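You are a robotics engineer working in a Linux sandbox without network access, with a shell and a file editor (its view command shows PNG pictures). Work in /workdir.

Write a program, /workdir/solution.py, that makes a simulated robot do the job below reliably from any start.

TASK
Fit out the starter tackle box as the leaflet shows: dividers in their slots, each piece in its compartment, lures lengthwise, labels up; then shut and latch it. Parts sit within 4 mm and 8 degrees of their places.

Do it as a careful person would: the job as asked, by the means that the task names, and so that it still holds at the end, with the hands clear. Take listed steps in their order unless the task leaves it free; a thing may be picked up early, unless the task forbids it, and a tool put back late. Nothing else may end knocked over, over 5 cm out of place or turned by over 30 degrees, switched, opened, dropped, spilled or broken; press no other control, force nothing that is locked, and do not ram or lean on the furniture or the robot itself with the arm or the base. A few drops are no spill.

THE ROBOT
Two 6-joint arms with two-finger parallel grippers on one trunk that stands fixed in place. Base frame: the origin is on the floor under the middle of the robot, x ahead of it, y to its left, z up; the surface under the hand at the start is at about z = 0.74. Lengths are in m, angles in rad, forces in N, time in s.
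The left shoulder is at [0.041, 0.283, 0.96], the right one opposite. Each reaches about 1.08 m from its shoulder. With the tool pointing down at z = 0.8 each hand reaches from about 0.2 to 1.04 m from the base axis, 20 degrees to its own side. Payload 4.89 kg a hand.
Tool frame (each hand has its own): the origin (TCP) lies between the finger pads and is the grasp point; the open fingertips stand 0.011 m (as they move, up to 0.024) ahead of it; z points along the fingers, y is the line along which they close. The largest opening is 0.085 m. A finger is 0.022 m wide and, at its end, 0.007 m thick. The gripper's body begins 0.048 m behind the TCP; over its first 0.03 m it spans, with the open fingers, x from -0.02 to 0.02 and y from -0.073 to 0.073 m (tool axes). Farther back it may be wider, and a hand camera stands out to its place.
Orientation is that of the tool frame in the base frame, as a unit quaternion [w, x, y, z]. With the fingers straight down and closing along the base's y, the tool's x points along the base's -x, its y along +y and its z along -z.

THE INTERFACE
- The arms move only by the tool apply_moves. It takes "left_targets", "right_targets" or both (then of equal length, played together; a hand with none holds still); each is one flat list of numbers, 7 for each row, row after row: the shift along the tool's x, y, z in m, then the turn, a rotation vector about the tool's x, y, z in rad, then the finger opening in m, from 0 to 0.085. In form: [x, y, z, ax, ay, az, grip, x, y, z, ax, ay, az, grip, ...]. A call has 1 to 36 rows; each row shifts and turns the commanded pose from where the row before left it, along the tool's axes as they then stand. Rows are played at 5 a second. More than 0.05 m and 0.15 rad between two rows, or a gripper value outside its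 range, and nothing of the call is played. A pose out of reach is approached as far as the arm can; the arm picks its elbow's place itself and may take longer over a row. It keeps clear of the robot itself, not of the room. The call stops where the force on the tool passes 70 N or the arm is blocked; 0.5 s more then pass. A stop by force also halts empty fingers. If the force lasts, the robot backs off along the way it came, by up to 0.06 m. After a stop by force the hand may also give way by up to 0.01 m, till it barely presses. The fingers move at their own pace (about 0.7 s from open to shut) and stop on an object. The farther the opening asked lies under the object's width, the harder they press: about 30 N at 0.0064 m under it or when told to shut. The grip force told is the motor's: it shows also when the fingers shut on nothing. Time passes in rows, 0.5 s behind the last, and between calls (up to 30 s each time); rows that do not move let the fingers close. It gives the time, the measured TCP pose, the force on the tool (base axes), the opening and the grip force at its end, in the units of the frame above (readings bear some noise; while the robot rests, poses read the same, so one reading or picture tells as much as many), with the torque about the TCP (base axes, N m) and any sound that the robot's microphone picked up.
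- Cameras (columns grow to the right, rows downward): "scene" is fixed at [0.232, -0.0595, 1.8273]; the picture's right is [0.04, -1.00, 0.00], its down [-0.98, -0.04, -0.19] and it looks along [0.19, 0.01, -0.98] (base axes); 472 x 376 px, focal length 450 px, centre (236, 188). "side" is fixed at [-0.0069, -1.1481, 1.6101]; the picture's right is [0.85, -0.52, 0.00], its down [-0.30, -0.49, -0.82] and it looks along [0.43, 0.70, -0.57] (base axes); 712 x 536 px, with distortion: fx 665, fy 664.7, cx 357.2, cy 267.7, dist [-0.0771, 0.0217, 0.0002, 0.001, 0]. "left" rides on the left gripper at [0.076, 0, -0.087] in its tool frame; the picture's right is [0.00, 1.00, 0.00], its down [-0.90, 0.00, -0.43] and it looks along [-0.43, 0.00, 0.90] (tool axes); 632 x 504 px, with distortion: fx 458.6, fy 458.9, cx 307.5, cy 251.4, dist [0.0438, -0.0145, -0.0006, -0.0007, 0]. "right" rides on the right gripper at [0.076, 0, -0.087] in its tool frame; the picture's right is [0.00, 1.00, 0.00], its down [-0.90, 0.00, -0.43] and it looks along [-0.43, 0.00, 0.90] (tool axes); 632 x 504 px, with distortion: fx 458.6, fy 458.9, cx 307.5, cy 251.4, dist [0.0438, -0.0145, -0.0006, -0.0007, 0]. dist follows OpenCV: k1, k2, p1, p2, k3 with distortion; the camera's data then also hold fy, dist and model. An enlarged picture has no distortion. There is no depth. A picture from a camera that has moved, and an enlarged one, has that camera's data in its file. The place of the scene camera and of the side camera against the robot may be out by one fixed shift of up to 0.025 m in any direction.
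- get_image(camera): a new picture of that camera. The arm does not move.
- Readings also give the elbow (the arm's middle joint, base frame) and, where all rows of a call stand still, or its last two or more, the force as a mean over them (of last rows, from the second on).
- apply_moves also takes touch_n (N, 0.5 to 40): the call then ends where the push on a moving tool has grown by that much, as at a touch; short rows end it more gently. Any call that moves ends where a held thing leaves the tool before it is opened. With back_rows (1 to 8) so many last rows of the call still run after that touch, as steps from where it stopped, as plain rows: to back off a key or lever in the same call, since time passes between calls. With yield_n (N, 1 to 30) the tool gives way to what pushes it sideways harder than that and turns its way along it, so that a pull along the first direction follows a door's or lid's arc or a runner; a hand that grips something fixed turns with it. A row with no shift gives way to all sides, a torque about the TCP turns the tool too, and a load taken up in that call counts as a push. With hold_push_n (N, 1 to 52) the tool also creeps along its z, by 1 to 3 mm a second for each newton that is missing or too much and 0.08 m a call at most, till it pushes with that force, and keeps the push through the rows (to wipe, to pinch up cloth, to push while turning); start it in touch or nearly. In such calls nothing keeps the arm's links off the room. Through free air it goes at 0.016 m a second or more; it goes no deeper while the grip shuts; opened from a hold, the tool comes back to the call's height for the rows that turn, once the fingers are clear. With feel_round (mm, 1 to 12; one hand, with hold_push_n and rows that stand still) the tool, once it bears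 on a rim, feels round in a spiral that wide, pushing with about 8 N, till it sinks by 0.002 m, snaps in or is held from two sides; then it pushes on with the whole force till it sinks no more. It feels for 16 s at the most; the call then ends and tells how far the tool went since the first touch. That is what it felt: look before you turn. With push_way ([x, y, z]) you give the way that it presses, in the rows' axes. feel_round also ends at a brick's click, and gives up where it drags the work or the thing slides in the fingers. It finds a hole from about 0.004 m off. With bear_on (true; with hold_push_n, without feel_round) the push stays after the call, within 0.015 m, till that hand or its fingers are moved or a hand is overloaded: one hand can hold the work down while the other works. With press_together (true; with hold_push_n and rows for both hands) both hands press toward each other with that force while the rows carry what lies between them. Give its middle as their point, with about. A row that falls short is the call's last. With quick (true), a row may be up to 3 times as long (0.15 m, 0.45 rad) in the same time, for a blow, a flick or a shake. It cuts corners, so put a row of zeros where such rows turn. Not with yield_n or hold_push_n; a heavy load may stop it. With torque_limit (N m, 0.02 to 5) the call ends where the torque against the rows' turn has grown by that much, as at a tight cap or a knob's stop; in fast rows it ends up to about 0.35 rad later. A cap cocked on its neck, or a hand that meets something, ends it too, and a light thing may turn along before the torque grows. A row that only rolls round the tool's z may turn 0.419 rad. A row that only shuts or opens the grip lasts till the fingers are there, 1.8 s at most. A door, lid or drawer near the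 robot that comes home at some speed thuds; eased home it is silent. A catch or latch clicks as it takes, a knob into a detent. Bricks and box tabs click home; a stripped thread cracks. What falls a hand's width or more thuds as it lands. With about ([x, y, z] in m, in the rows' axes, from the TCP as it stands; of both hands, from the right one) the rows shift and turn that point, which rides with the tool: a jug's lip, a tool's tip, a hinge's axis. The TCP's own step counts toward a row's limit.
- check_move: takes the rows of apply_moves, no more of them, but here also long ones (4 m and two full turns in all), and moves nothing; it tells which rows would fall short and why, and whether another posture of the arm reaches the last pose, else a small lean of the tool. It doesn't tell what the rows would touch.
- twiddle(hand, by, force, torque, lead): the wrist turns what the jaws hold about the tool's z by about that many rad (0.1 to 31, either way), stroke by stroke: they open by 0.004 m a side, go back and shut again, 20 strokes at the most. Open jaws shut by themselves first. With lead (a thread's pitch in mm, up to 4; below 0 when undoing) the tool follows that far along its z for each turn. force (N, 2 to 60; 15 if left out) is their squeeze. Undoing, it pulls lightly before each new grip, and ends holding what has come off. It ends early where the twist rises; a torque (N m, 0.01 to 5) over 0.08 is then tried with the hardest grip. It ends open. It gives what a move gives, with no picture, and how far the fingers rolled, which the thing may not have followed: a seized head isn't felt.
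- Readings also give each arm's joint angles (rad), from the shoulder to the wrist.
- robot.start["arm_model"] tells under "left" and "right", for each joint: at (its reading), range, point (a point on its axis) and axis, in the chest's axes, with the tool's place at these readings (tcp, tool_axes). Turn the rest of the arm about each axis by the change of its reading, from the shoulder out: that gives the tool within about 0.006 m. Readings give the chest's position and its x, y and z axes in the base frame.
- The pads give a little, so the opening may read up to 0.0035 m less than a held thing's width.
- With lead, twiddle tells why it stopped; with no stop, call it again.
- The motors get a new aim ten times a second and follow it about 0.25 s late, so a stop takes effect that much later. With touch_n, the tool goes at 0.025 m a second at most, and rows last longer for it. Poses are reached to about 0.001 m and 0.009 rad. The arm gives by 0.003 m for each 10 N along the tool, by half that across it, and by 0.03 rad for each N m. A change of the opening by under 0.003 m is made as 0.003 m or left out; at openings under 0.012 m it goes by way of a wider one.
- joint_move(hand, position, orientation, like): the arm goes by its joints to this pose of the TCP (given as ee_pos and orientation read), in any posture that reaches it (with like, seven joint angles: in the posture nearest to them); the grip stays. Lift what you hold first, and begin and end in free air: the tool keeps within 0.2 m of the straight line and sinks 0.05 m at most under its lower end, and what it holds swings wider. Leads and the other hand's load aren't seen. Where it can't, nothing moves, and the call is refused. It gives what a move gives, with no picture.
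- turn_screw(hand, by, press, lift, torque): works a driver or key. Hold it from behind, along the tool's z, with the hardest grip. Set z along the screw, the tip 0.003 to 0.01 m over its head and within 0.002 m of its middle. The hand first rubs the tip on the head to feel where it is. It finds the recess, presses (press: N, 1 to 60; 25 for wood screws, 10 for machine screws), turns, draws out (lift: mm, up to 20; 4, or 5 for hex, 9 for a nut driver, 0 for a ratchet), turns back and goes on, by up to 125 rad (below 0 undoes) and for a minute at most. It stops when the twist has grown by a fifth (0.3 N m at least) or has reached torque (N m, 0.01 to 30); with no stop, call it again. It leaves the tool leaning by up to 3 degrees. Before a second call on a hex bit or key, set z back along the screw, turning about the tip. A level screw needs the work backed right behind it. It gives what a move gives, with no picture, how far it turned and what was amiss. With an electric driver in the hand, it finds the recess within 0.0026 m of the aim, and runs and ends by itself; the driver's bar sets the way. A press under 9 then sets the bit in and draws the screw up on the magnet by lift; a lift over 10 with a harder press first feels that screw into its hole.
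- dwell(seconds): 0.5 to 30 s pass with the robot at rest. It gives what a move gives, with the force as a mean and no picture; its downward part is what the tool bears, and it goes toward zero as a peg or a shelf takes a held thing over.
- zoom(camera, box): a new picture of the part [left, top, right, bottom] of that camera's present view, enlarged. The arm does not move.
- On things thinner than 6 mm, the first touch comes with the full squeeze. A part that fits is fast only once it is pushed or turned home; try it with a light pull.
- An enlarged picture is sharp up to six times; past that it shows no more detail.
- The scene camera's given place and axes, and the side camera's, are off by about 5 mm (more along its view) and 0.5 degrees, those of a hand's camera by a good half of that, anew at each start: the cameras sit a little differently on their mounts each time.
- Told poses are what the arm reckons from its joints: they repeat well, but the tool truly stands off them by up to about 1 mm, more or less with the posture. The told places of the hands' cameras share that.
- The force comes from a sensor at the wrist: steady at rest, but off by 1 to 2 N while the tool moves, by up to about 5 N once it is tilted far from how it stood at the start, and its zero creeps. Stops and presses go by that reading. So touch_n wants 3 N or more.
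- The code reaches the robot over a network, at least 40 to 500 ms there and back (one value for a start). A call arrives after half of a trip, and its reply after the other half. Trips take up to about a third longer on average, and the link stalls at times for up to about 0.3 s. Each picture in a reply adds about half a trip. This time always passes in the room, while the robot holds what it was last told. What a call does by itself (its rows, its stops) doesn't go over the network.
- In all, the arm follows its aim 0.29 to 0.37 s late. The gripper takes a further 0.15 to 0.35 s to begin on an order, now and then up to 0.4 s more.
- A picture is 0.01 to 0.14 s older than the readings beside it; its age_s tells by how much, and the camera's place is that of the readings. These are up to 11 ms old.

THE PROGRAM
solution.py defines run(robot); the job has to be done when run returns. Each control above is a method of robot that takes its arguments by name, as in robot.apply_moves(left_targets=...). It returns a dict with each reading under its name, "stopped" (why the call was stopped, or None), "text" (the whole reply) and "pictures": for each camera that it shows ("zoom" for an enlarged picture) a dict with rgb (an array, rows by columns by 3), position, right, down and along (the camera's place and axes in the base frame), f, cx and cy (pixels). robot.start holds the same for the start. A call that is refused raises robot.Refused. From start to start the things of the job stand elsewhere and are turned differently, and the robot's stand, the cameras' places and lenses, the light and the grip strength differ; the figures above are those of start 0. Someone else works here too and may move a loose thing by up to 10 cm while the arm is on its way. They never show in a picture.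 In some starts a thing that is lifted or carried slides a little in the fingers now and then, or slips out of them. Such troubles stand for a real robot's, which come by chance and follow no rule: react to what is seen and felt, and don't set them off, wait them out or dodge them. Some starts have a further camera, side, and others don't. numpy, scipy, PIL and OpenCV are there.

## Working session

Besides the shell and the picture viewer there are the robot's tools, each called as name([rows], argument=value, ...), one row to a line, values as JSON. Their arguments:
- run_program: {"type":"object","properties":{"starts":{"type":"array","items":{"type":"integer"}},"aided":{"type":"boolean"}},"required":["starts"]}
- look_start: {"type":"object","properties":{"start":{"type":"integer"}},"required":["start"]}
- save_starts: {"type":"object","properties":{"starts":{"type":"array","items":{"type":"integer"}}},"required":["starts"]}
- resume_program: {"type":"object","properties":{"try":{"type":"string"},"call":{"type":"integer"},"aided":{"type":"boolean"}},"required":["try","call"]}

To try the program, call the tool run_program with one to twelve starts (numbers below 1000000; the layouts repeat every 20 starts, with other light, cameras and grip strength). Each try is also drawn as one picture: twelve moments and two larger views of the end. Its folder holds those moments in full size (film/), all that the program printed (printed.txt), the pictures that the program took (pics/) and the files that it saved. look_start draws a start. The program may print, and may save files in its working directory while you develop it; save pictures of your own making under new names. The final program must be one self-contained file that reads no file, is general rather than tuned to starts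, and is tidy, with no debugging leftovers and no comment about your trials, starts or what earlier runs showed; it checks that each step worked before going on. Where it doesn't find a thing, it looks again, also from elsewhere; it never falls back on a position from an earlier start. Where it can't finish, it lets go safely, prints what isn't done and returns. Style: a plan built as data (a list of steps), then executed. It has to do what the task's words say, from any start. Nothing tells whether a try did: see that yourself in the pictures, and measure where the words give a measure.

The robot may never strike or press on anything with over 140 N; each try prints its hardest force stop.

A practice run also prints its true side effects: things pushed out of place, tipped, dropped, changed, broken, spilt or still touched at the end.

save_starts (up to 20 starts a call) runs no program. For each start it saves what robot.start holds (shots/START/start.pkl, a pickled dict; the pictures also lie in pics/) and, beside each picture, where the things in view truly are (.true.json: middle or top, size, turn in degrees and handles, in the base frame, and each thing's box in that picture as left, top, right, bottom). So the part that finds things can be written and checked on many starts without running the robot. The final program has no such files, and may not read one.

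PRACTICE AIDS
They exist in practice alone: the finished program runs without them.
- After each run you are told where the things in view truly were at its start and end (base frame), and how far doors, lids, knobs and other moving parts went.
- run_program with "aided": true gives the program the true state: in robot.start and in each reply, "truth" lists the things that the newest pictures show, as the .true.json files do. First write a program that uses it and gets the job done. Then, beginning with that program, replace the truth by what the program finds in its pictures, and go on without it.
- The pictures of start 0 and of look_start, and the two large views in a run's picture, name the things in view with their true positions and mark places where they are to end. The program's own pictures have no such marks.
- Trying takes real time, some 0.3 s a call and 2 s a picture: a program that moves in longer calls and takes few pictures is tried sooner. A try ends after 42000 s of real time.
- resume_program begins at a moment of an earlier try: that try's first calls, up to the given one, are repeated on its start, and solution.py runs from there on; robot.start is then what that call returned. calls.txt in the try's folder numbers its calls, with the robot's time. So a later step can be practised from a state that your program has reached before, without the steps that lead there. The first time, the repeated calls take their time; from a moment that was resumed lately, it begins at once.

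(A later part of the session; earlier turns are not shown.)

View /tmp/end.png

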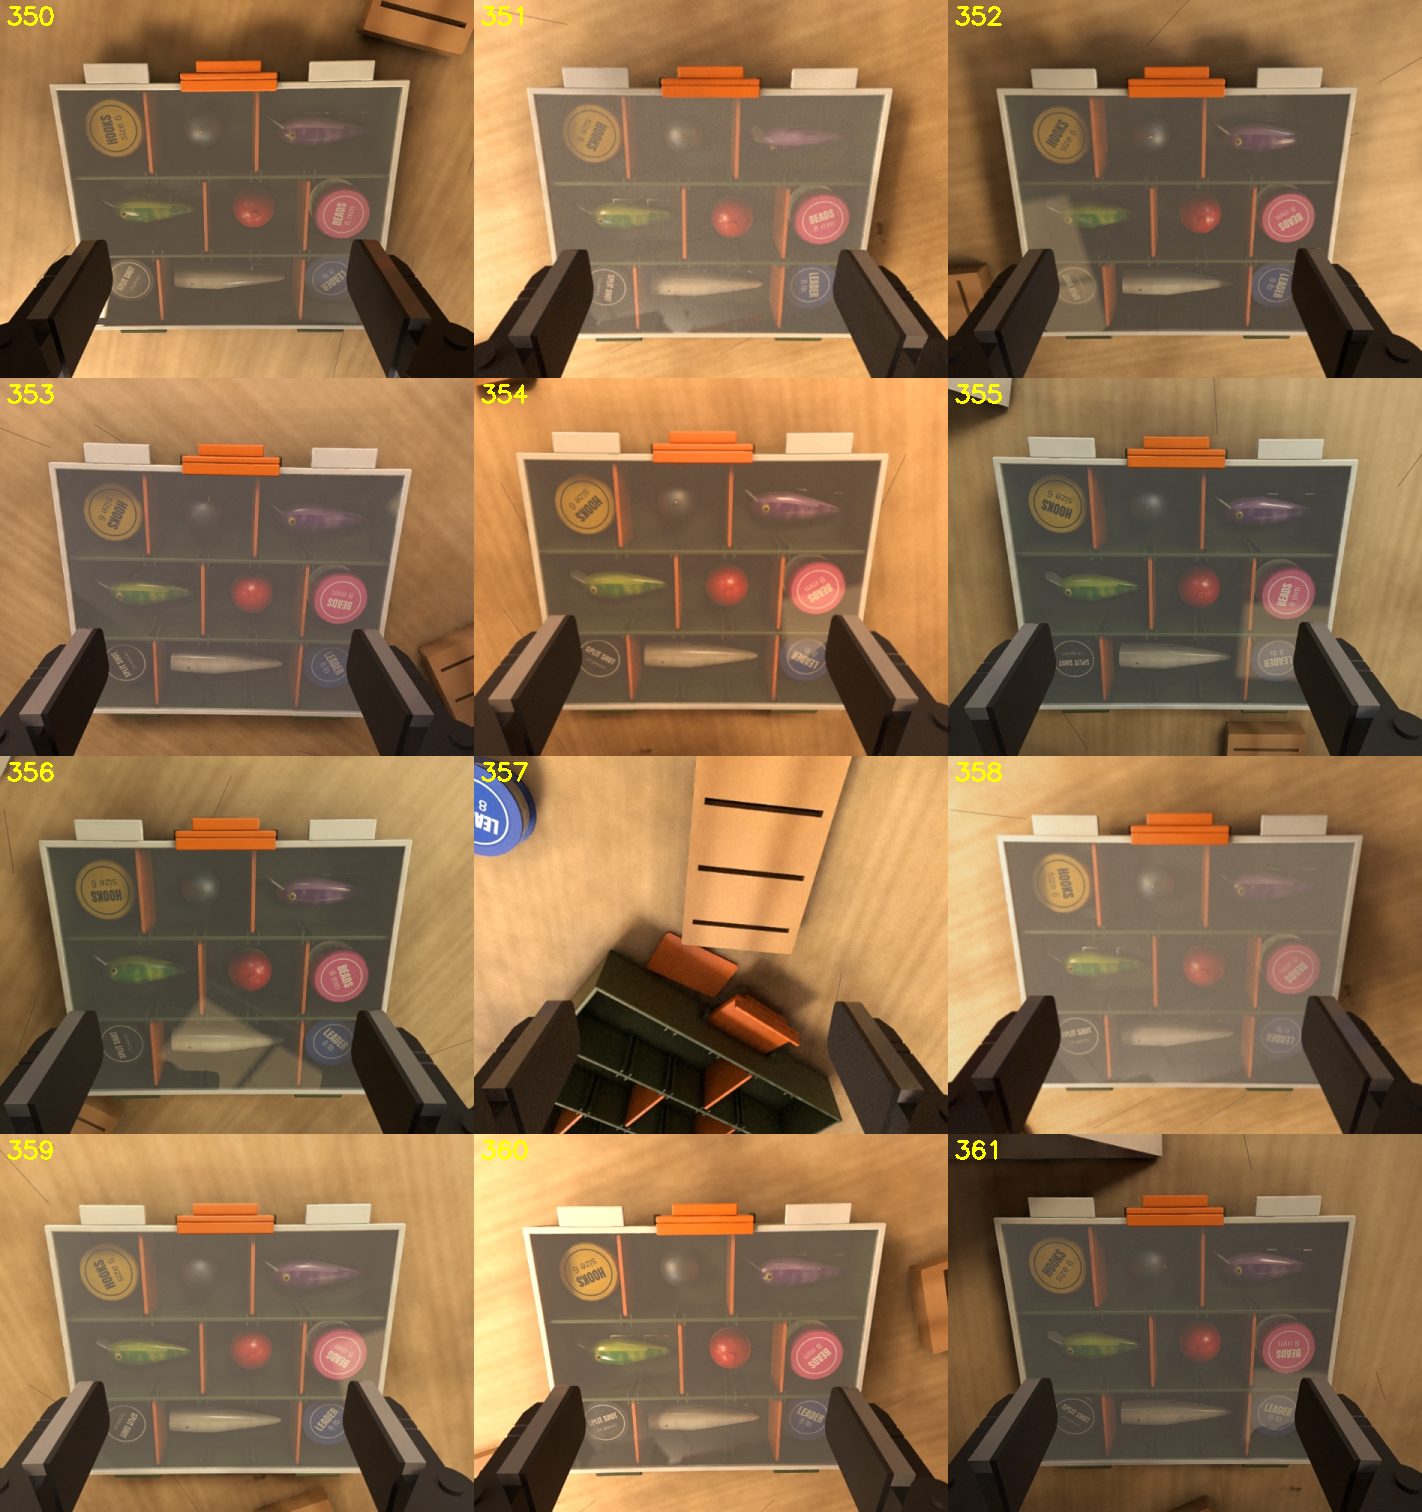

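```bash
cd /workdir && ls && wc -l src/*.py && cat src/46_job.py
```

```text
dev
events.txt
pics
runs
shots
solution.py
src
start0
tools.py
v
   219 src/00_head.py
   145 src/10_kin.py
   147 src/20_picture.py
   139 src/22_box.py
   101 src/24_survey.py
   269 src/26_close.py
   190 src/28_fallen.py
   159 src/30_motion.py
   178 src/35_poses.py
   355 src/40_bench.py
   123 src/42_lid.py
   318 src/44_job.py
   311 src/46_job.py
    58 src/50_plan.py
  2712 total
# ---------------------------------------------------------------- putting parts down

class Job(Picking):
    """Takes the parts to their places."""

    digging = False

    def over_place(self, turn_by, rise):
        name, hand, _, lean = self.grasp[:4]
        return unwound(hand, moved(grasp_pose(self.load.shape, self.place(name), turn_by, lean), [0, 0, rise]))

    def sight_divider(self, picture, turn_by):
        """Notes from a picture how far off its middle the fingers hold the divider."""
        place = self.place(self.grasp.name)
        centred = grasp_pose(DIVIDER, place, turn_by, self.grasp.lean)
        offset = foot_offset(picture, place.carried(tool_frame(centred), tool_frame(picture.tool)))
        self.load = self.load._replace(shape=DIVIDER._replace(hold=-offset))

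    def bring_over_place(self, rise):
        """Carries the held part to over its place; gives the hand's turn against the place."""
        arms, hand = self.arms, self.grasp.hand
        self.park(other_hand(hand))
        rooms = self.release_rooms(self.grasp)
        goals = {turn_by: self.over_place(turn_by, rise) for turn_by in rooms if rooms[turn_by] > 0}
        for turn_by in sorted(goals, key=lambda key: 0.001 * abs(goals[key][5] - arms.aim[hand][5]) - rooms[key]):
            if arms.route(hand, goals[turn_by], self.blocks()):
                self.go(hand, goals[turn_by])
                picture = self.check_box(hand)
                if self.grasp.name in DIVIDERS:
                    self.sight_divider(picture, turn_by)
                if np.linalg.norm(self.over_place(turn_by, rise) - arms.aim[hand]) > 0.03:
                    self.go(hand, self.over_place(turn_by, rise))
                return turn_by
        name = self.grasp.name
        self.set_aside()
        raise Trouble(f"the {hand} hand cannot take the {name} to its place")

    def thread_divider(self, turn_by):
        """Brings the held divider's foot into its slot, feeling round if it stands on the ribs.
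        Tells whether it has gone in."""
        arms, hand, threaded = self.arms, self.grasp.hand, self.over_place(turn_by, 0.023)
        stopped = arms.line(hand, threaded, step=0.0015, touch_n=9)
        self.check_load()
        return not stopped or arms.feel_in(hand) or arms.aim[hand][2] < threaded[2] - 0.01

    def put(self):
        """Lowers the held part into its place and lets go once it is down."""
        arms, (name, hand, _, lean) = self.arms, self.grasp[:4]
        part = PARTS[name]
        above, drop = RIM + 0.006 - FLOOR, drop_height(part, lean)
        turn_by = self.bring_over_place(above + 0.052)
        arms.line(hand, self.over_place(turn_by, above), step=0.025, rest=2)
        self.check_load()
        down = self.over_place(turn_by, drop - 0.0003)
        entered = part is not DIVIDER or self.thread_divider(turn_by)
        if entered:
            arms.line(hand, np.r_[arms.aim[hand][:2], down[2:]], step=0.004, touch_n=9 if part is DIVIDER else 5)
        self.check_load()
        short = (arms.measured(hand) - down)[2]
        # A divider that is well in its slot is pressed home later; pulled, it might lift the box.
        if not entered or short > (0.026 if part is DIVIDER else 0.009):
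            arms.rise(hand, above + 0.03 - drop - short, step=0.007)
            self.set_aside()
            raise Trouble(f"the {name} does not go into its place")
        arms.set_grip(hand, release_width(part))
        self.forget_load()
        self.fallen.discard(name)
        self.seen[name] = self.place(name)
        arms.rise(hand, max(above - drop - 0.002, 0.01), step=0.007)
        arms.rise(hand, 0.05, rest=2)

    # ------------------------------------------------------------ checking and putting right

    def touch_down(self, name, points, yaws, opening, shift=(0, 0, 0)):
        """Lowers the fingers onto a part till they touch, at the first of the points from which
        they can go on by `shift`. Gives the hand, and how far over the point it stopped."""
        blocks = self.solids(name, "table")
        for hand in self.free_hands(points[0]):
            self.park(other_hand(hand))
            for lean, point in product(LEANS, points):
                tools = [unwound(hand, fingertip_pose(point, yaw, lean)) for yaw in yaws]
                for tool in sorted(tools, key=lambda tool: abs(tool[5] - self.arms.aim[hand][5])):
                    above = moved(tool, [0, 0, max(TABLE + RIM - point[2], 0) + 0.04])
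                    if (self.room(hand, np.array([above, tool, moved(tool, shift)]), blocks, opening) > 0.002
                            and self.first_clear(hand, [above], opening=opening) is not None):
                        self.arms.set_grip(hand, opening)
                        self.go(hand, above, rest=1)
                        if not self.arms.line(hand, moved(tool, [0, 0, 0.003]), step=0.004, touch_n=3):
                            self.arms.line(hand, moved(tool, [0, 0, -0.005]), step=0.001, touch_n=3)
                        return hand, (self.arms.measured(hand) - tool)[2]
        raise Trouble(f"no fingertip can get onto the {name}")

    def press_divider(self, name):
        """Presses a divider home if it stands proud; tells whether its top is just under the rim."""
        place, opening = self.place(name), release_width(DIVIDER)
        beside = place.world([0, opening / 2 + 0.0035, DIVIDER.height])
        hand, height = self.touch_down(name, [beside], place.yaw + ALL_ROUND[::6], opening)
        if 0.002 < height < 0.028:
            before = self.arms.measured(hand)[2]
            self.arms.rise(hand, -height, step=0.002, touch_n=15)
            height += self.arms.measured(hand)[2] - before
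        self.arms.rise(hand, 0.04)
        return abs(height) < 0.003

    def shows_in_slot(self, name, yaw):
        picture = self.view(self.place(name).world([0, 0, DIVIDER.height]), 0.24, 0.5, yaw=yaw)
        self.follow_box(picture)
        return slot_error(picture, self.place(name)) < 0.0022

    def check_divider(self, name):
        """A divider is home if it feels level with the rim and, from a side, shows in its slot."""
        self.fallen.discard(name)
        hand = self.free_hands(self.box.origin)[0]
        self.check_box(hand, 0.009)
        sides = sorted(self.box.yaw + ALL_ROUND[::6], key=lambda yaw: abs(wrap(yaw - self.arms.aim[hand][5])))
        if not (self.press_divider(name) and any(self.shows_in_slot(name, yaw) for yaw in sides)):
            self.misses.append((name, "check"))
            self.lose(name, self.place(name), fallen=True)
            raise Trouble(f"the {name} does not stand in its slot")
        self.seen[name] = self.place(name)

    def misfit(self, name):
        """The shift that would bring a part to its place, and the turn that lays a lure lengthwise."""
        frame, place = self.seen[name], self.place(name)
        return np.r_[place.xy - frame.xy, 0], wrap(2 * (place.yaw - frame.yaw)) / 2 * (PARTS[name].kind == "lure")

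    def near_place(self, name):
        frame, reach = self.seen[name], 0.024 if name in PIECES else 0.0025
        down = frame.level < (0.01 if name in PIECES else RIM / 2)
        return frame.upright and down and np.linalg.norm(self.misfit(name)[0]) < reach

    def drag(self, name, shift, turn_by):
        """Turns a part with the fingertips and draws it along. A ball rolls half as far as
        they go, and soon out from under them."""
        arms, part, frame = self.arms, self.parts[name], self.seen[name]
        top, way = summit(part, frame), shift / (np.linalg.norm(shift) + 1e-9)
        swing = (spin(turn_by) - np.eye(3)) @ (top - centre_of(part, frame))
        if part.kind == "ball":
            shift = 1.7 * way * min(np.linalg.norm(shift), 0.008)
        points = [top + ahead * way for ahead in (0.002, 0.005, 0.008)]
        hand, _ = self.touch_down(name, points, self.box.yaw + ALL_ROUND[::3], 0.002, swing + shift)
        pressed = moved(arms.aim[hand], [0, 0, -0.0012])
        turned = pressed + np.r_[swing, 0, 0, turn_by]
        arms.line(hand, pressed, turned, moved(turned, shift), step=0.001, swing=0.03)
        arms.rise(hand, 0.01, step=0.003)
        arms.rise(hand, 0.04)

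    def finger_room(self, name, frame):
        """The most room that the fingers would have round a part if it lay so."""
        lying, self.seen[name] = self.seen[name], frame
        room = max(self.grasp_room(grasp) for _, grasp in self.passing_grasps(name, HANDS) if not grasp.lean)
        self.seen[name] = lying
        return room

    def make_room(self, name):
        """Draws a part away from what is close round it, and in the box along its channel
        to where the fingers have room."""
        part, frame, blocks = self.parts[name], self.seen[name], self.solids(name, "table")
        turning = part.kind in ("lure", "divider")

        def after(change):
            return changed(part, frame, np.r_[change[:2], 0, 0, 0, change[2] * turning])

        def crowding(change):
            points = inside(part, after(change)) if name in DIVIDERS else after(change).world(surface(part))
            gaps = np.array([gap_to_blocks(points, [block]) for block in blocks])
            off_table = abs(self.table[0].local(points.mean(0))[:2]) - self.table[1] + 0.06
            return np.r_[np.exp(-gaps / 0.02), 50 * np.maximum(off_table, 0), change * [4, 4, 0.1]]

        def is_free(change):
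            return gap_to_blocks(inside(part, after(change), 0.93), blocks) > 0

        def merit(change):
            return min(self.finger_room(name, after(change)), 0.01) - 0.05 * np.linalg.norm(change - middle)

        middle = least_squares(crowding, np.zeros(3), x_scale=[0.01, 0.01, 0.2]).x
        steps = np.outer(np.arange(1, 16 * self.in_box(frame)), 0.003 * self.box.axes[:, 0])
        change = max([middle, *takewhile(is_free, middle + steps), *takewhile(is_free, middle - steps)], key=merit)
        hemmed_in = name in DIVIDERS and self.neighbour(name) and self.finger_room(name, after(change)) < 0.0005
        if hemmed_in or np.linalg.norm(change * [1, 1, 0.03]) < 0.003:
            raise Trouble("there is none to gain")
        self.drag(name, np.r_[change[:2], 0], change[2])
        self.forget_misses(name)
        self.lose(name, frame, fallen=True)

    def missing_dividers(self):
        return [name for name in DIVIDERS if not (name in self.seen and self.near_place(name))]

    def restore_dividers(self):
        for name in self.missing_dividers():
            self.stow(name)

    def take_out(self, name):
        """Takes a part out of the box and sets it on the table."""
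        if self.grasp is None:
            if name not in self.seen:
                self.search(name)
            if not self.in_box(self.seen[name]):
                return
            self.take_up(name)
        if self.load.shape.remedy == HAND_OVER:
            self.hand_over()
        self.set_aside()

    def neighbour(self, name):
        """The seated divider next to a part in its channel, if there is one and no other is out."""
        spot = self.box.local(centre_of(PARTS[name], self.seen[name]))[:2]
        seated = set() if self.digging else set(DIVIDERS) - {name, *self.missing_dividers()}
        near = [other for other in seated if (abs(spot - PLACES[other][:2]) < [0.07, 0.031]).all()]
        return min(near, key=lambda other: abs(spot[0] - PLACES[other][0]), default=None)

    def dig_out(self, name, divider):
        """Gets a part out of a compartment that leaves the fingers no room, by taking a
        divider out for that while."""
        self.digging = True
        self.forget_misses(name)
        if self.attempt(Step("take_out", (divider,))):
            toward_slot = np.r_[self.place(divider).xy - self.seen[name].xy, 0]
            self.tried(f"draw the {name} clear", self.drag, name, 0.55 * toward_slot, 0.0)
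            self.lose(name, self.seen[name], fallen=True)
            self.attempt(Step("take_out", (name,)))
        self.attempt(Step("stow", (divider,)))
        self.digging = False

    def take_up(self, name):
        """Picks a part, making room round it if the fingers need that."""
        stubborn = sum(miss[0] == name for miss in self.misses) > 1
        grasp = None if stubborn else self.choose_grasp(name, (0.004, 0.0005))
        if grasp is None and self.searches[name]:
            movable = name in PIECES or not self.seen[name].upright
            if movable and self.tried(f"make room round the {name}", self.make_room, name):
                raise Trouble(f"the {name} had to be drawn clear")
            grasp = self.choose_grasp(name, (0.0005, -0.004))
            if (stubborn or grasp is None or name in DIVIDERS) and self.neighbour(name):
                self.dig_out(name, self.neighbour(name))
                raise Trouble(f"a divider had to come out for the {name}")
        if grasp is None:
            self.lose(name, self.seen[name])
            raise Trouble(f"no hand can take the {name} where it seems to be")
        self.pick(grasp)

    def check_piece(self, name):
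        """Looks at a piece in its compartment, and brings it to the middle, or nearly so if it resists."""
        self.fallen.discard(name)
        for tolerance in (0.002, 0.0022, 0.0026, 0.003, 0.003):
            self.lose(name, self.seen[name])
            if not (self.examine(name, self.last_seen[name]) and self.near_place(name)):
                self.lose(name, self.place(name), fallen=True)
                break
            shift, turn_by = self.misfit(name)
            if np.linalg.norm(shift) < tolerance and abs(turn_by) < 0.1:
                return
            grasp = self.best_grasp(self.placing_grasps(name), 0.002) if PARTS[name].kind == "ball" else None
            if grasp:
                self.pick(grasp)
                self.put()
            else:
                self.drag(name, shift, turn_by)
            self.seen[name] = self.place(name)
        raise Trouble(f"the {name} does not sit in its place")

    def stow(self, name):
        """Takes a part from wherever it is to its place."""
        if self.grasp is None:
            if name not in self.seen:
                self.search(name)
            if not self.near_place(name) or self.misses.count((name, "check")) > 1:
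                self.take_up(name)
        if self.grasp and self.load.shape.remedy == HAND_OVER:
            self.hand_over()
        if self.grasp and self.load.shape.remedy:
            self.set_aside()
            raise Trouble(f"the {name} has to be taken up anew")
        if self.grasp:
            self.put()
        (self.check_piece if name in PIECES else self.check_divider)(name)

    # ------------------------------------------------------------ carrying out a step

    def tried(self, what, action, *arguments):
        """Runs an action; if it fails, prints why. Tells whether it worked."""
        try:
            action(*arguments)
            return True
        except Exception as trouble:
            print(f"{what}: {trouble}")
            return False

    def carry_out(self, step):
        self.check_load()
        self.lay_lid_back()
        getattr(self, step.action)(*step.arguments)

    def attempt(self, step):
        """Carries out a step, trying again after trouble; tells whether it is done."""
        for _ in range(TRIES):
            if self.arms.reading["time"] < PATIENCE and self.tried(describe(step), self.carry_out, step):
                return True
        self.let_go()
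        return False

    def let_go(self):
        """Lays the lid back, sets down what is held and takes the hands away."""
        self.tried("let go", self.check_load)
        self.tried("let go", self.lay_lid_back)
        if self.grasp:
            self.tried("let go", self.set_aside)
        for hand in HANDS if self.box else ():
            self.tried("let go", self.park, hand)
```

```bash
cd /workdir && cat src/44_job.py src/50_plan.py
```

```text
# ---------------------------------------------------------------- picking parts up

class Picking(LidWork):
    """`grasp` tells what a hand holds, and `load` how that was picked. `misses` lists the
    grasps and checks that have failed on parts as they lie now."""

    def __init__(self, robot):
        super().__init__(robot)
        self.grasp = self.load = None
        self.misses = []

    def ways(self, name):
        return ways_to_hold(self.parts[name], self.seen[name])

    def over(self, grasp, rise):
        """A pose on the way out from a grasp: straight off the part first, then straight up."""
        shape, frame = self.ways(grasp.name)[grasp.way]
        off = rise if shape.kind == "divider" else min(rise, shape.depth + 0.004)
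        tool = grasp_pose(shape, frame, grasp.turn, grasp.lean)
        return unwound(grasp.hand, moved(tool, off * frame.axes[:, 2] + (rise - off) * UP))

    # ------------------------------------------------------------ choosing a grasp

    def room(self, hand, poses, blocks, opening, partner=None):
        """How clear the hand is in all the poses, of things and of its own limits."""
        partner = PARK[other_hand(hand)] if partner is None else partner
        gap = self.arms.clearance(hand, poses, blocks, opening, partner).min()
        return min(gap, 0.02, 0.13 * arm_shape(hand, poses)[0].min())

    def partner(self, grasp):
        """Where the other hand is during a grasp."""
        return fork_track(self.box, grasp.fork, [grasp.lid])[0][0] if grasp.fork else PARK[other_hand(grasp.hand)]

    def gets_to(self, grasp):
        """Whether there is a way to a grasp from the hand's parking place."""
        return bool(self.arms.route(grasp.hand, self.over(grasp, HOVER), self.blocks(lid=grasp.lid),
                                    self.opening(grasp), self.partner(grasp), PARK[grasp.hand]))

    def grips_wall(self, tool, opening):
        """Whether a wall of the box is between the fingertips."""
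        span = np.outer(np.linspace(-0.5, 0.5, 40), [0, opening, 0]) + [0, 0, finger_tip(opening) - 0.004]
        return gap_to_blocks(tool[:3] + span @ tool_axes(tool).T, wall_blocks(self.box)) < 0

    def grasp_room(self, grasp, opening=None):
        """How clear the hand is on its way down to a part, by default with the least opening.
        There is none at all if the part would be lifted against something, or a wall be gripped."""
        name, hand, frame = grasp.name, grasp.hand, self.seen[grasp.name]
        opening, partner = opening or self.openings(grasp)[-1], self.partner(grasp)
        poses = np.array([self.over(grasp, rise) for rise in (0, 0.035, HOVER)])
        rising = placed(load_shape(PARTS[name], frame, poses[0]), stacked(poses[0], *np.linspace(0.01, HOVER, 5)))
        overhead = [block for block in self.blocks(lid=grasp.lid) if block.name in ("lid", "leaflet")]
        if min(gap_to_block(rising, block).min() for block in overhead) < 0.002:
            return -1.0
        if self.box.covers(frame.origin, BOX_HALF + 0.03) and self.grips_wall(poses[0], opening):
            return -1.0
        # Beside a wall of the box the fingers may pass more closely.
        if self.box.covers(frame.origin, BOX_HALF + 0.01):
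            return 0.002 + self.room(hand, poses, self.solids(name, "table", lid=grasp.lid), opening, partner)
        left_out = name, "table", "rack" if self.in_rack(frame) else None
        return self.room(hand, poses, self.blocks(*left_out, lid=grasp.lid), opening, partner)

    def openings(self, grasp):
        """Openings for the way down to a part, from the usual one to the least."""
        shape, frame = self.ways(grasp.name)[grasp.way]
        return np.linspace(open_width(shape), shape.width + (0.004 if self.in_box(frame) else 0.008), 4)

    def opening(self, grasp):
        """The widest opening that leaves ample room, or nearly as much as the least one does."""
        wanted = min(0.009, self.grasp_room(grasp) - 0.001)
        return next(opening for opening in self.openings(grasp) if self.grasp_room(grasp, opening) >= wanted)

    def release_rooms(self, grasp):
        """How clear the hand is over the part's place, for each turn that it may have there."""
        part, rooms = PARTS[grasp.name], {}
        blocks = self.blocks(grasp.name, "table", "box", "latch", lid=LID_OPEN)
        for turn_by in place_turns(part, grasp.turn, grasp.lean):
            tool = grasp_pose(part, self.place(grasp.name), turn_by, grasp.lean)
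            rooms[turn_by] = self.room(grasp.hand, stacked(tool, 0.025, 0.05, 0.11), blocks, release_width(part))
        return rooms

    def placing_grasps(self, name):
        """The grasps with which a part can be put into its place, and their merits."""
        options = []
        for hand, lean in product(HANDS, LEANS):
            grasps = [Grasp(name, hand, turn_by, lean) for turn_by in grasp_turns(PARTS[name])]
            rooms = [max(self.release_rooms(grasp).values(), default=0) for grasp in grasps[:2]]
            options += [(room - 0.07 * abs(lean), grasp) for grasp, room in zip(grasps, cycle(rooms)) if room > 0.002]
        return options

    def best_grasp(self, options, least_room):
        """The best option with that much room, if any; the other hand holds the lid away if it must."""
        for angle in (None, *np.radians([60, 45, 30])):
            grasps = options
            if angle:
                forks = {hand: self.forks([other_hand(hand)], angle)[:4] for hand in HANDS}
                grasps = [(merit, grasp._replace(fork=fork, lid=angle))
                          for merit, grasp in options for fork in forks[grasp.hand]]
            rated = [(self.grasp_room(grasp), merit, grasp) for merit, grasp in grasps]
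            rated.sort(key=lambda entry: -entry[0] - entry[1])
            for grasp in [grasp for room, _, grasp in rated if room > least_room][:8]:
                if self.gets_to(grasp):
                    return grasp
        return None

    def passing_grasps(self, name, able):
        """The grasps that merely lift a part, and their merits; the hands `able` can place it."""
        options = []
        for way, (shape, frame) in enumerate(self.ways(name)):
            merit = -0.02 * way - 0.12 * abs(frame.axes[2, 1])
            for hand, lean, turn_by in product(HANDS, LEANS, grasp_turns(shape)):
                placer = hand if shape.remedy == SET_ASIDE else other_hand(hand)
                grasp = Grasp(name, hand, turn_by, lean, way)
                options.append((merit + 0.04 * (placer in able) - 0.07 * abs(lean), grasp))
        return options

    def choose_grasp(self, name, least_rooms):
        """A grasp that takes a part to its place, or else one that only lifts it; else None."""
        shape, frame = self.ways(name)[0]
        placing = self.placing_grasps(name)
        passing = self.passing_grasps(name, {grasp.hand for _, grasp in placing})
        for options, least_room in product((passing,) if shape.remedy else (placing, passing), least_rooms):
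            options = [(merit - 0.01 * frame.xy[1] * mirror(grasp.hand)[1] - 0.02 * self.misses.count(grasp[:5]), grasp)
                       for merit, grasp in options]
            grasp = self.best_grasp(options, least_room)
            if grasp:
                return grasp
        return None

    # ------------------------------------------------------------ taking hold

    def aim_at(self, grasp, reach):
        """Corrects the pose of an upright part from where the hand is, unless the box's walls
        are in the way. One that has fallen, or been searched for twice, need not show from here."""
        name, before = grasp.name, self.seen[grasp.name]
        if not before.upright or self.in_box(before):
            return
        excused = name in self.fallen or self.searches[name] > 1
        if not self.locate(name, [self.picture(grasp.hand)], before, reach) and not excused:
            self.arms.line(grasp.hand, self.over(grasp, HOVER))
            if name in DIVIDERS and name not in self.last_seen:
                self.seek_rack()
            self.lose(name, self.seen[name])
            raise Trouble(f"the {name} is no longer where it was")
        if abs(wrap(self.seen[name].yaw - before.yaw)) > 0.5 and PARTS[name].kind == "lure":
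            raise Trouble(f"the {name} lies the other way round")

    def close_in(self, grasp):
        """Brings the open fingers to just over a part. A divider shows best from the side."""
        hand, (shape, frame) = grasp.hand, self.ways(grasp.name)[grasp.way]
        down, offsets = self.over(grasp, 0), product((-0.03, 0), (0.03, -0.03)) if shape.kind == "divider" else ()
        lookout = self.first_clear(hand, [moved(down, tool_axes(down) @ [*offset, -HOVER]) for offset in offsets])
        self.go(hand, self.over(grasp, HOVER) if lookout is None else lookout, grip=self.opening(grasp))
        self.aim_at(grasp, 0.014)
        top = max(shape.height + 0.006, (RIM + 0.004 - frame.level) * self.in_box(frame), 0.015)
        above = top - tip_height(shape)
        self.arms.line(hand, self.over(grasp, 0.05), self.over(grasp, above), rest=2)
        if shape.kind != "divider":
            self.aim_at(grasp, 0.005)
            self.arms.line(hand, self.over(grasp, above))

    def take_hold(self, grasp, shape):
        """Lowers the fingers round a part and shuts them; tells whether they are on it."""
        arms, hand, down = self.arms, grasp.hand, self.over(grasp, 0)
        opening, slack = arms.grip[hand], 0.006 if shape.kind in ("plate", "wheel", "pinch") else 0.002
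        stopped = arms.line(hand, self.over(grasp, shape.depth + 0.004), down, step=0.005, touch_n=4)
        if stopped and arms.aim[hand][2] > down[2] + slack:
            return False
        arms.set_grip(hand, shut_width(shape))
        if arms.holds(hand) and arms.gap(hand) < shape.width + 0.004:
            return True
        arms.set_grip(hand, opening)
        return False

    def lift_free(self, grasp, shape, unloaded):
        """Lifts a part a little. If the force tells that the box comes along, it sets that down again."""
        arms, hand, off = self.arms, grasp.hand, self.over(grasp, shape.depth + 0.004)
        arms.line(hand, off, self.over(grasp, 0.025), step=0.008)
        if shape.kind != "ball" and self.in_box(self.seen[grasp.name]) and arms.weigh(hand) > unloaded + BOX_LIFT:
            arms.line(hand, off, self.over(grasp, 0), step=0.005, touch_n=8)
            arms.set_grip(hand, self.opening(grasp))
            return False
        return True

    def pick(self, grasp):
        arms, name, hand = self.arms, grasp.name, grasp.hand
        if grasp.fork:
            self.hold_lid(grasp.lid, grasp.fork)
        self.park(other_hand(hand))
        self.close_in(grasp)
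        (shape, _), frame, unloaded = self.ways(name)[grasp.way], self.seen[name], arms.weigh(hand)
        held, tool = self.take_hold(grasp, shape), arms.measured(hand)
        held = held and self.lift_free(grasp, shape, unloaded)
        arms.line(hand, self.over(grasp, HOVER), step=0.02 if arms.holds(hand) else 0.012, rest=1)
        if held and arms.holds(hand):
            self.lose(name, frame)
            # In the box a divider shows too little to be held exactly enough for its slot.
            roughly = shape.kind == "divider" and self.in_box(frame)
            self.take_load(grasp, Load(shape._replace(remedy=SET_ASIDE) if roughly else shape, frame, tool))
            self.lay_lid_back()
            return
        if shape.remedy or not held:
            self.misses.append(grasp[:5])
        # A divider that slips in the rack most likely stands there still.
        in_slot = held and name in DIVIDERS and frame.upright and self.in_rack(frame)
        self.lose(name, frame, fallen=not in_slot)
        if in_slot:
            self.seen[name] = frame
        raise Trouble(f"the {name} has not come along" if held else f"the fingers missed the {name}")

    def forget_misses(self, name):
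        self.misses = [miss for miss in self.misses if miss[0] != name]

    def take_load(self, grasp, load):
        self.grasp, self.load = grasp, load
        self.arms.load[grasp.hand] = load_shape(PARTS[grasp.name], load.frame, load.tool)

    def forget_load(self):
        self.arms.load[self.grasp.hand] = NO_LOAD
        self.forget_misses(self.grasp.name)
        self.grasp = self.load = None

    def check_load(self):
        """Notes it if the part is no longer between the fingers."""
        if self.grasp and not self.arms.holds(self.grasp.hand):
            name, hand = self.grasp[:2]
            below = Frame(*self.arms.aim[hand][:2], self.arms.aim[hand][5])
            self.lose(name, below.shifted(0, 0, 0, self.ground(below)), fallen=True)
            self.forget_load()
            raise Trouble(f"the {name} has slipped out")

    def free_spots(self):
        """Places on the table that are well clear of everything, from its middle outward."""
        points = self.table[0].world(grid(*self.table[1] - 0.07, 0.03, 0.02)).reshape(-1, 3)
        points = points[gap_to_blocks(points[:, None], self.blocks("table")) > 0.075]
        return sorted(points[:, :2], key=lambda point: np.hypot(point[0] - 0.5, point[1]))[:60]

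    def set_aside(self):
        """Sets the held part down on a free spot, and sees how it has come to lie."""
        (name, hand, turn_by, lean), shape = self.grasp[:4], self.load.shape
        self.park(other_hand(hand))
        for spot, yaw in product(self.free_spots(), ALL_ROUND[::3]):
            frame = Frame(*spot, yaw)
            above, _, down = poses = stacked(unwound(hand, grasp_pose(shape, frame, turn_by, lean)), 0.06, 0.03, 0)
            room = self.room(hand, poses, self.blocks("table"), release_width(shape))
            if room > 0.015 and self.first_clear(hand, [above]) is not None:
                self.go(hand, above)
                self.check_load()
                self.arms.line(hand, down, step=0.005, touch_n=4)
                self.arms.set_grip(hand, release_width(shape))
                self.forget_load()
                self.arms.rise(hand, 0.05, step=0.012)
                self.fallen.discard(name)
                self.lose(name, frame, fallen=bool(shape.remedy))
                self.examine(name, frame)
                return
        raise Trouble(f"there is no free spot for the {name}")

    # ------------------------------------------------------------ turning a fallen part up

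    def choose_meeting(self, point):
        """The other hand's grasp, and the poses of both hands as it takes the held part over at a point."""
        name, giver = self.grasp[:2]
        part, taker, blocks = PARTS[name], other_hand(giver), self.blocks()
        options = [(merit, grasp) for merit, grasp in self.placing_grasps(name) if grasp.hand == taker]
        lean = max(options)[1].lean if options else 0
        best = (0.004, None)
        for frame in meeting_frames(part, taker, point):
            give = unwound(giver, carried(self.load.tool, self.load.frame, frame))
            poses = between([PARK[giver], give, backed(give, 0.06)], 0.03, 0.1)
            giving = self.room(giver, poses, blocks, self.arms.gap(giver))
            for turn_by in grasp_turns(part) if giving > best[0] else ():
                take = grasp_pose(part, frame, turn_by, lean)
                poses = np.array([backed(take, distance) for distance in (0, 0.04, 0.08)])
                taking = self.room(taker, poses, blocks, open_width(part), give)
                merit = min(giving, taking) - 0.0005 * (np.hypot(*give[3:5]) ** 2 + np.hypot(*take[3:5]) ** 2)
                if merit > best[0]:
                    best = merit, (Grasp(name, taker, turn_by, lean), frame, give, take)
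        return best[1]

    def see_held_divider(self, frame):
        """Where the divider between the two hands truly is."""
        pictures = [self.picture(hand) for hand in HANDS]
        found = polish(pictures, GLARING, fit_part(pictures, GLARING, frame, LOOSE)[0], LOOSE)
        return found if rating_of(pictures, GLARING, found) > 0.45 else frame

    def hand_over(self):
        """The other hand takes the held part by its top, if the hands can meet."""
        arms, (name, giver) = self.arms, self.grasp[:2]
        arms.load[giver] = NO_LOAD
        self.load = self.load._replace(shape=self.load.shape._replace(remedy=SET_ASIDE))
        meeting = next(filter(None, map(self.choose_meeting, MEETINGS)), None)
        if meeting is None:
            return
        grasp, frame, give, take = meeting
        part, taker = PARTS[name], grasp.hand
        self.park(taker)
        self.go(giver, give)
        self.go(taker, backed(take, 0.08), grip=open_width(part))
        self.check_load()
        if part is DIVIDER:
            frame = self.see_held_divider(frame)
        take = grasp_pose(part, frame, grasp.turn, grasp.lean)
        take[5] = arms.aim[taker][5] + wrap(take[5] - arms.aim[taker][5])
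        arms.line(taker, backed(take, 0.06))
        if arms.line(taker, backed(take, 0.025), step=0.012) or arms.line(taker, take, step=0.005, touch_n=4):
            arms.line(taker, backed(take, 0.08), step=0.012)
            raise Trouble(f"the {taker} hand met something beside the {name}")
        arms.set_grip(taker, shut_width(part))
        if not arms.holds(taker):
            arms.line(taker, backed(take, 0.08), step=0.012)
            raise Trouble(f"the {taker} hand has not got the {name}")
        arms.set_grip(giver, min(0.085, arms.gap(giver) + 0.02))
        arms.line(giver, backed(arms.aim[giver], 0.06), step=0.012)
        # A tin is not held exactly enough now to go straight into its compartment.
        self.take_load(grasp, Load(part if name in DIVIDERS else part._replace(remedy=SET_ASIDE), frame, take))
        self.park(giver)


# ---------------------------------------------------------------- the plan

def slot(channel, number):
    return SLOTS[number], CHANNELS[channel], np.pi / 2


def compartment(channel, left, right):
    """The middle between two slots; 0 and 5 are the side walls."""
    ends = {0: WALL - BOX_HALF[0] - 0.001, **SLOTS, 5: BOX_HALF[0] - WALL + 0.001}
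    return (ends[left] + ends[right]) / 2, CHANNELS[channel], 0.0


PLACES = {
    "divider 1": slot("back", 1), "divider 2": slot("back", 4),
    "divider 3": slot("middle", 1), "divider 4": slot("middle", 3),
    "divider 5": slot("front", 2), "divider 6": slot("front", 4),
    "leader spool": compartment("back", 0, 1), "split shot tin": compartment("back", 4, 5),
    "bead jar": compartment("middle", 0, 1), "hook tin": compartment("front", 4, 5),
    "popper": compartment("back", 1, 4), "green crankbait": compartment("middle", 3, 5),
    "purple crankbait": compartment("front", 0, 2),
    "bobber": compartment("middle", 1, 3), "sinker": compartment("front", 2, 4),
}

Step = namedtuple("Step", "action arguments", defaults=[()])
TRIES, ROUNDS = 9, 3
# No step is begun after this many seconds.
PATIENCE = 5000

# Stage after stage; within a stage the order is free, so a step that fails comes again later.
PLAN = [
    [Step("survey")],
    [Step("calibrate", (hand,)) for hand in HANDS],
    [Step("take_stock")],
    [Step("stow", (name,)) for name in DIVIDERS],
    [Step("stow", (name,)) for name in PLACES if name in PIECES],
    [Step("restore_dividers")],
    # Stowing a piece that is in its place only checks it once more.
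    [Step("stow", (name,)) for name in reversed(PLACES) if name in PIECES],
    [Step("shut_lid")],
    [Step("latch")],
]


def describe(step):
    return " ".join([step.action.replace("_", " "), *step.arguments])


def run(robot):
    job = Job(robot)
    for number, steps in enumerate(PLAN):
        for _ in range(ROUNDS):
            steps = [step for step in steps if not job.attempt(step)]
        if steps:
            undone = dict.fromkeys(map(describe, sum(PLAN[number + 1:], steps)))
            print("Not done:", ", ".join(undone))
            return
    job.let_go()
    print("The box is fitted out, shut and latched.")
```

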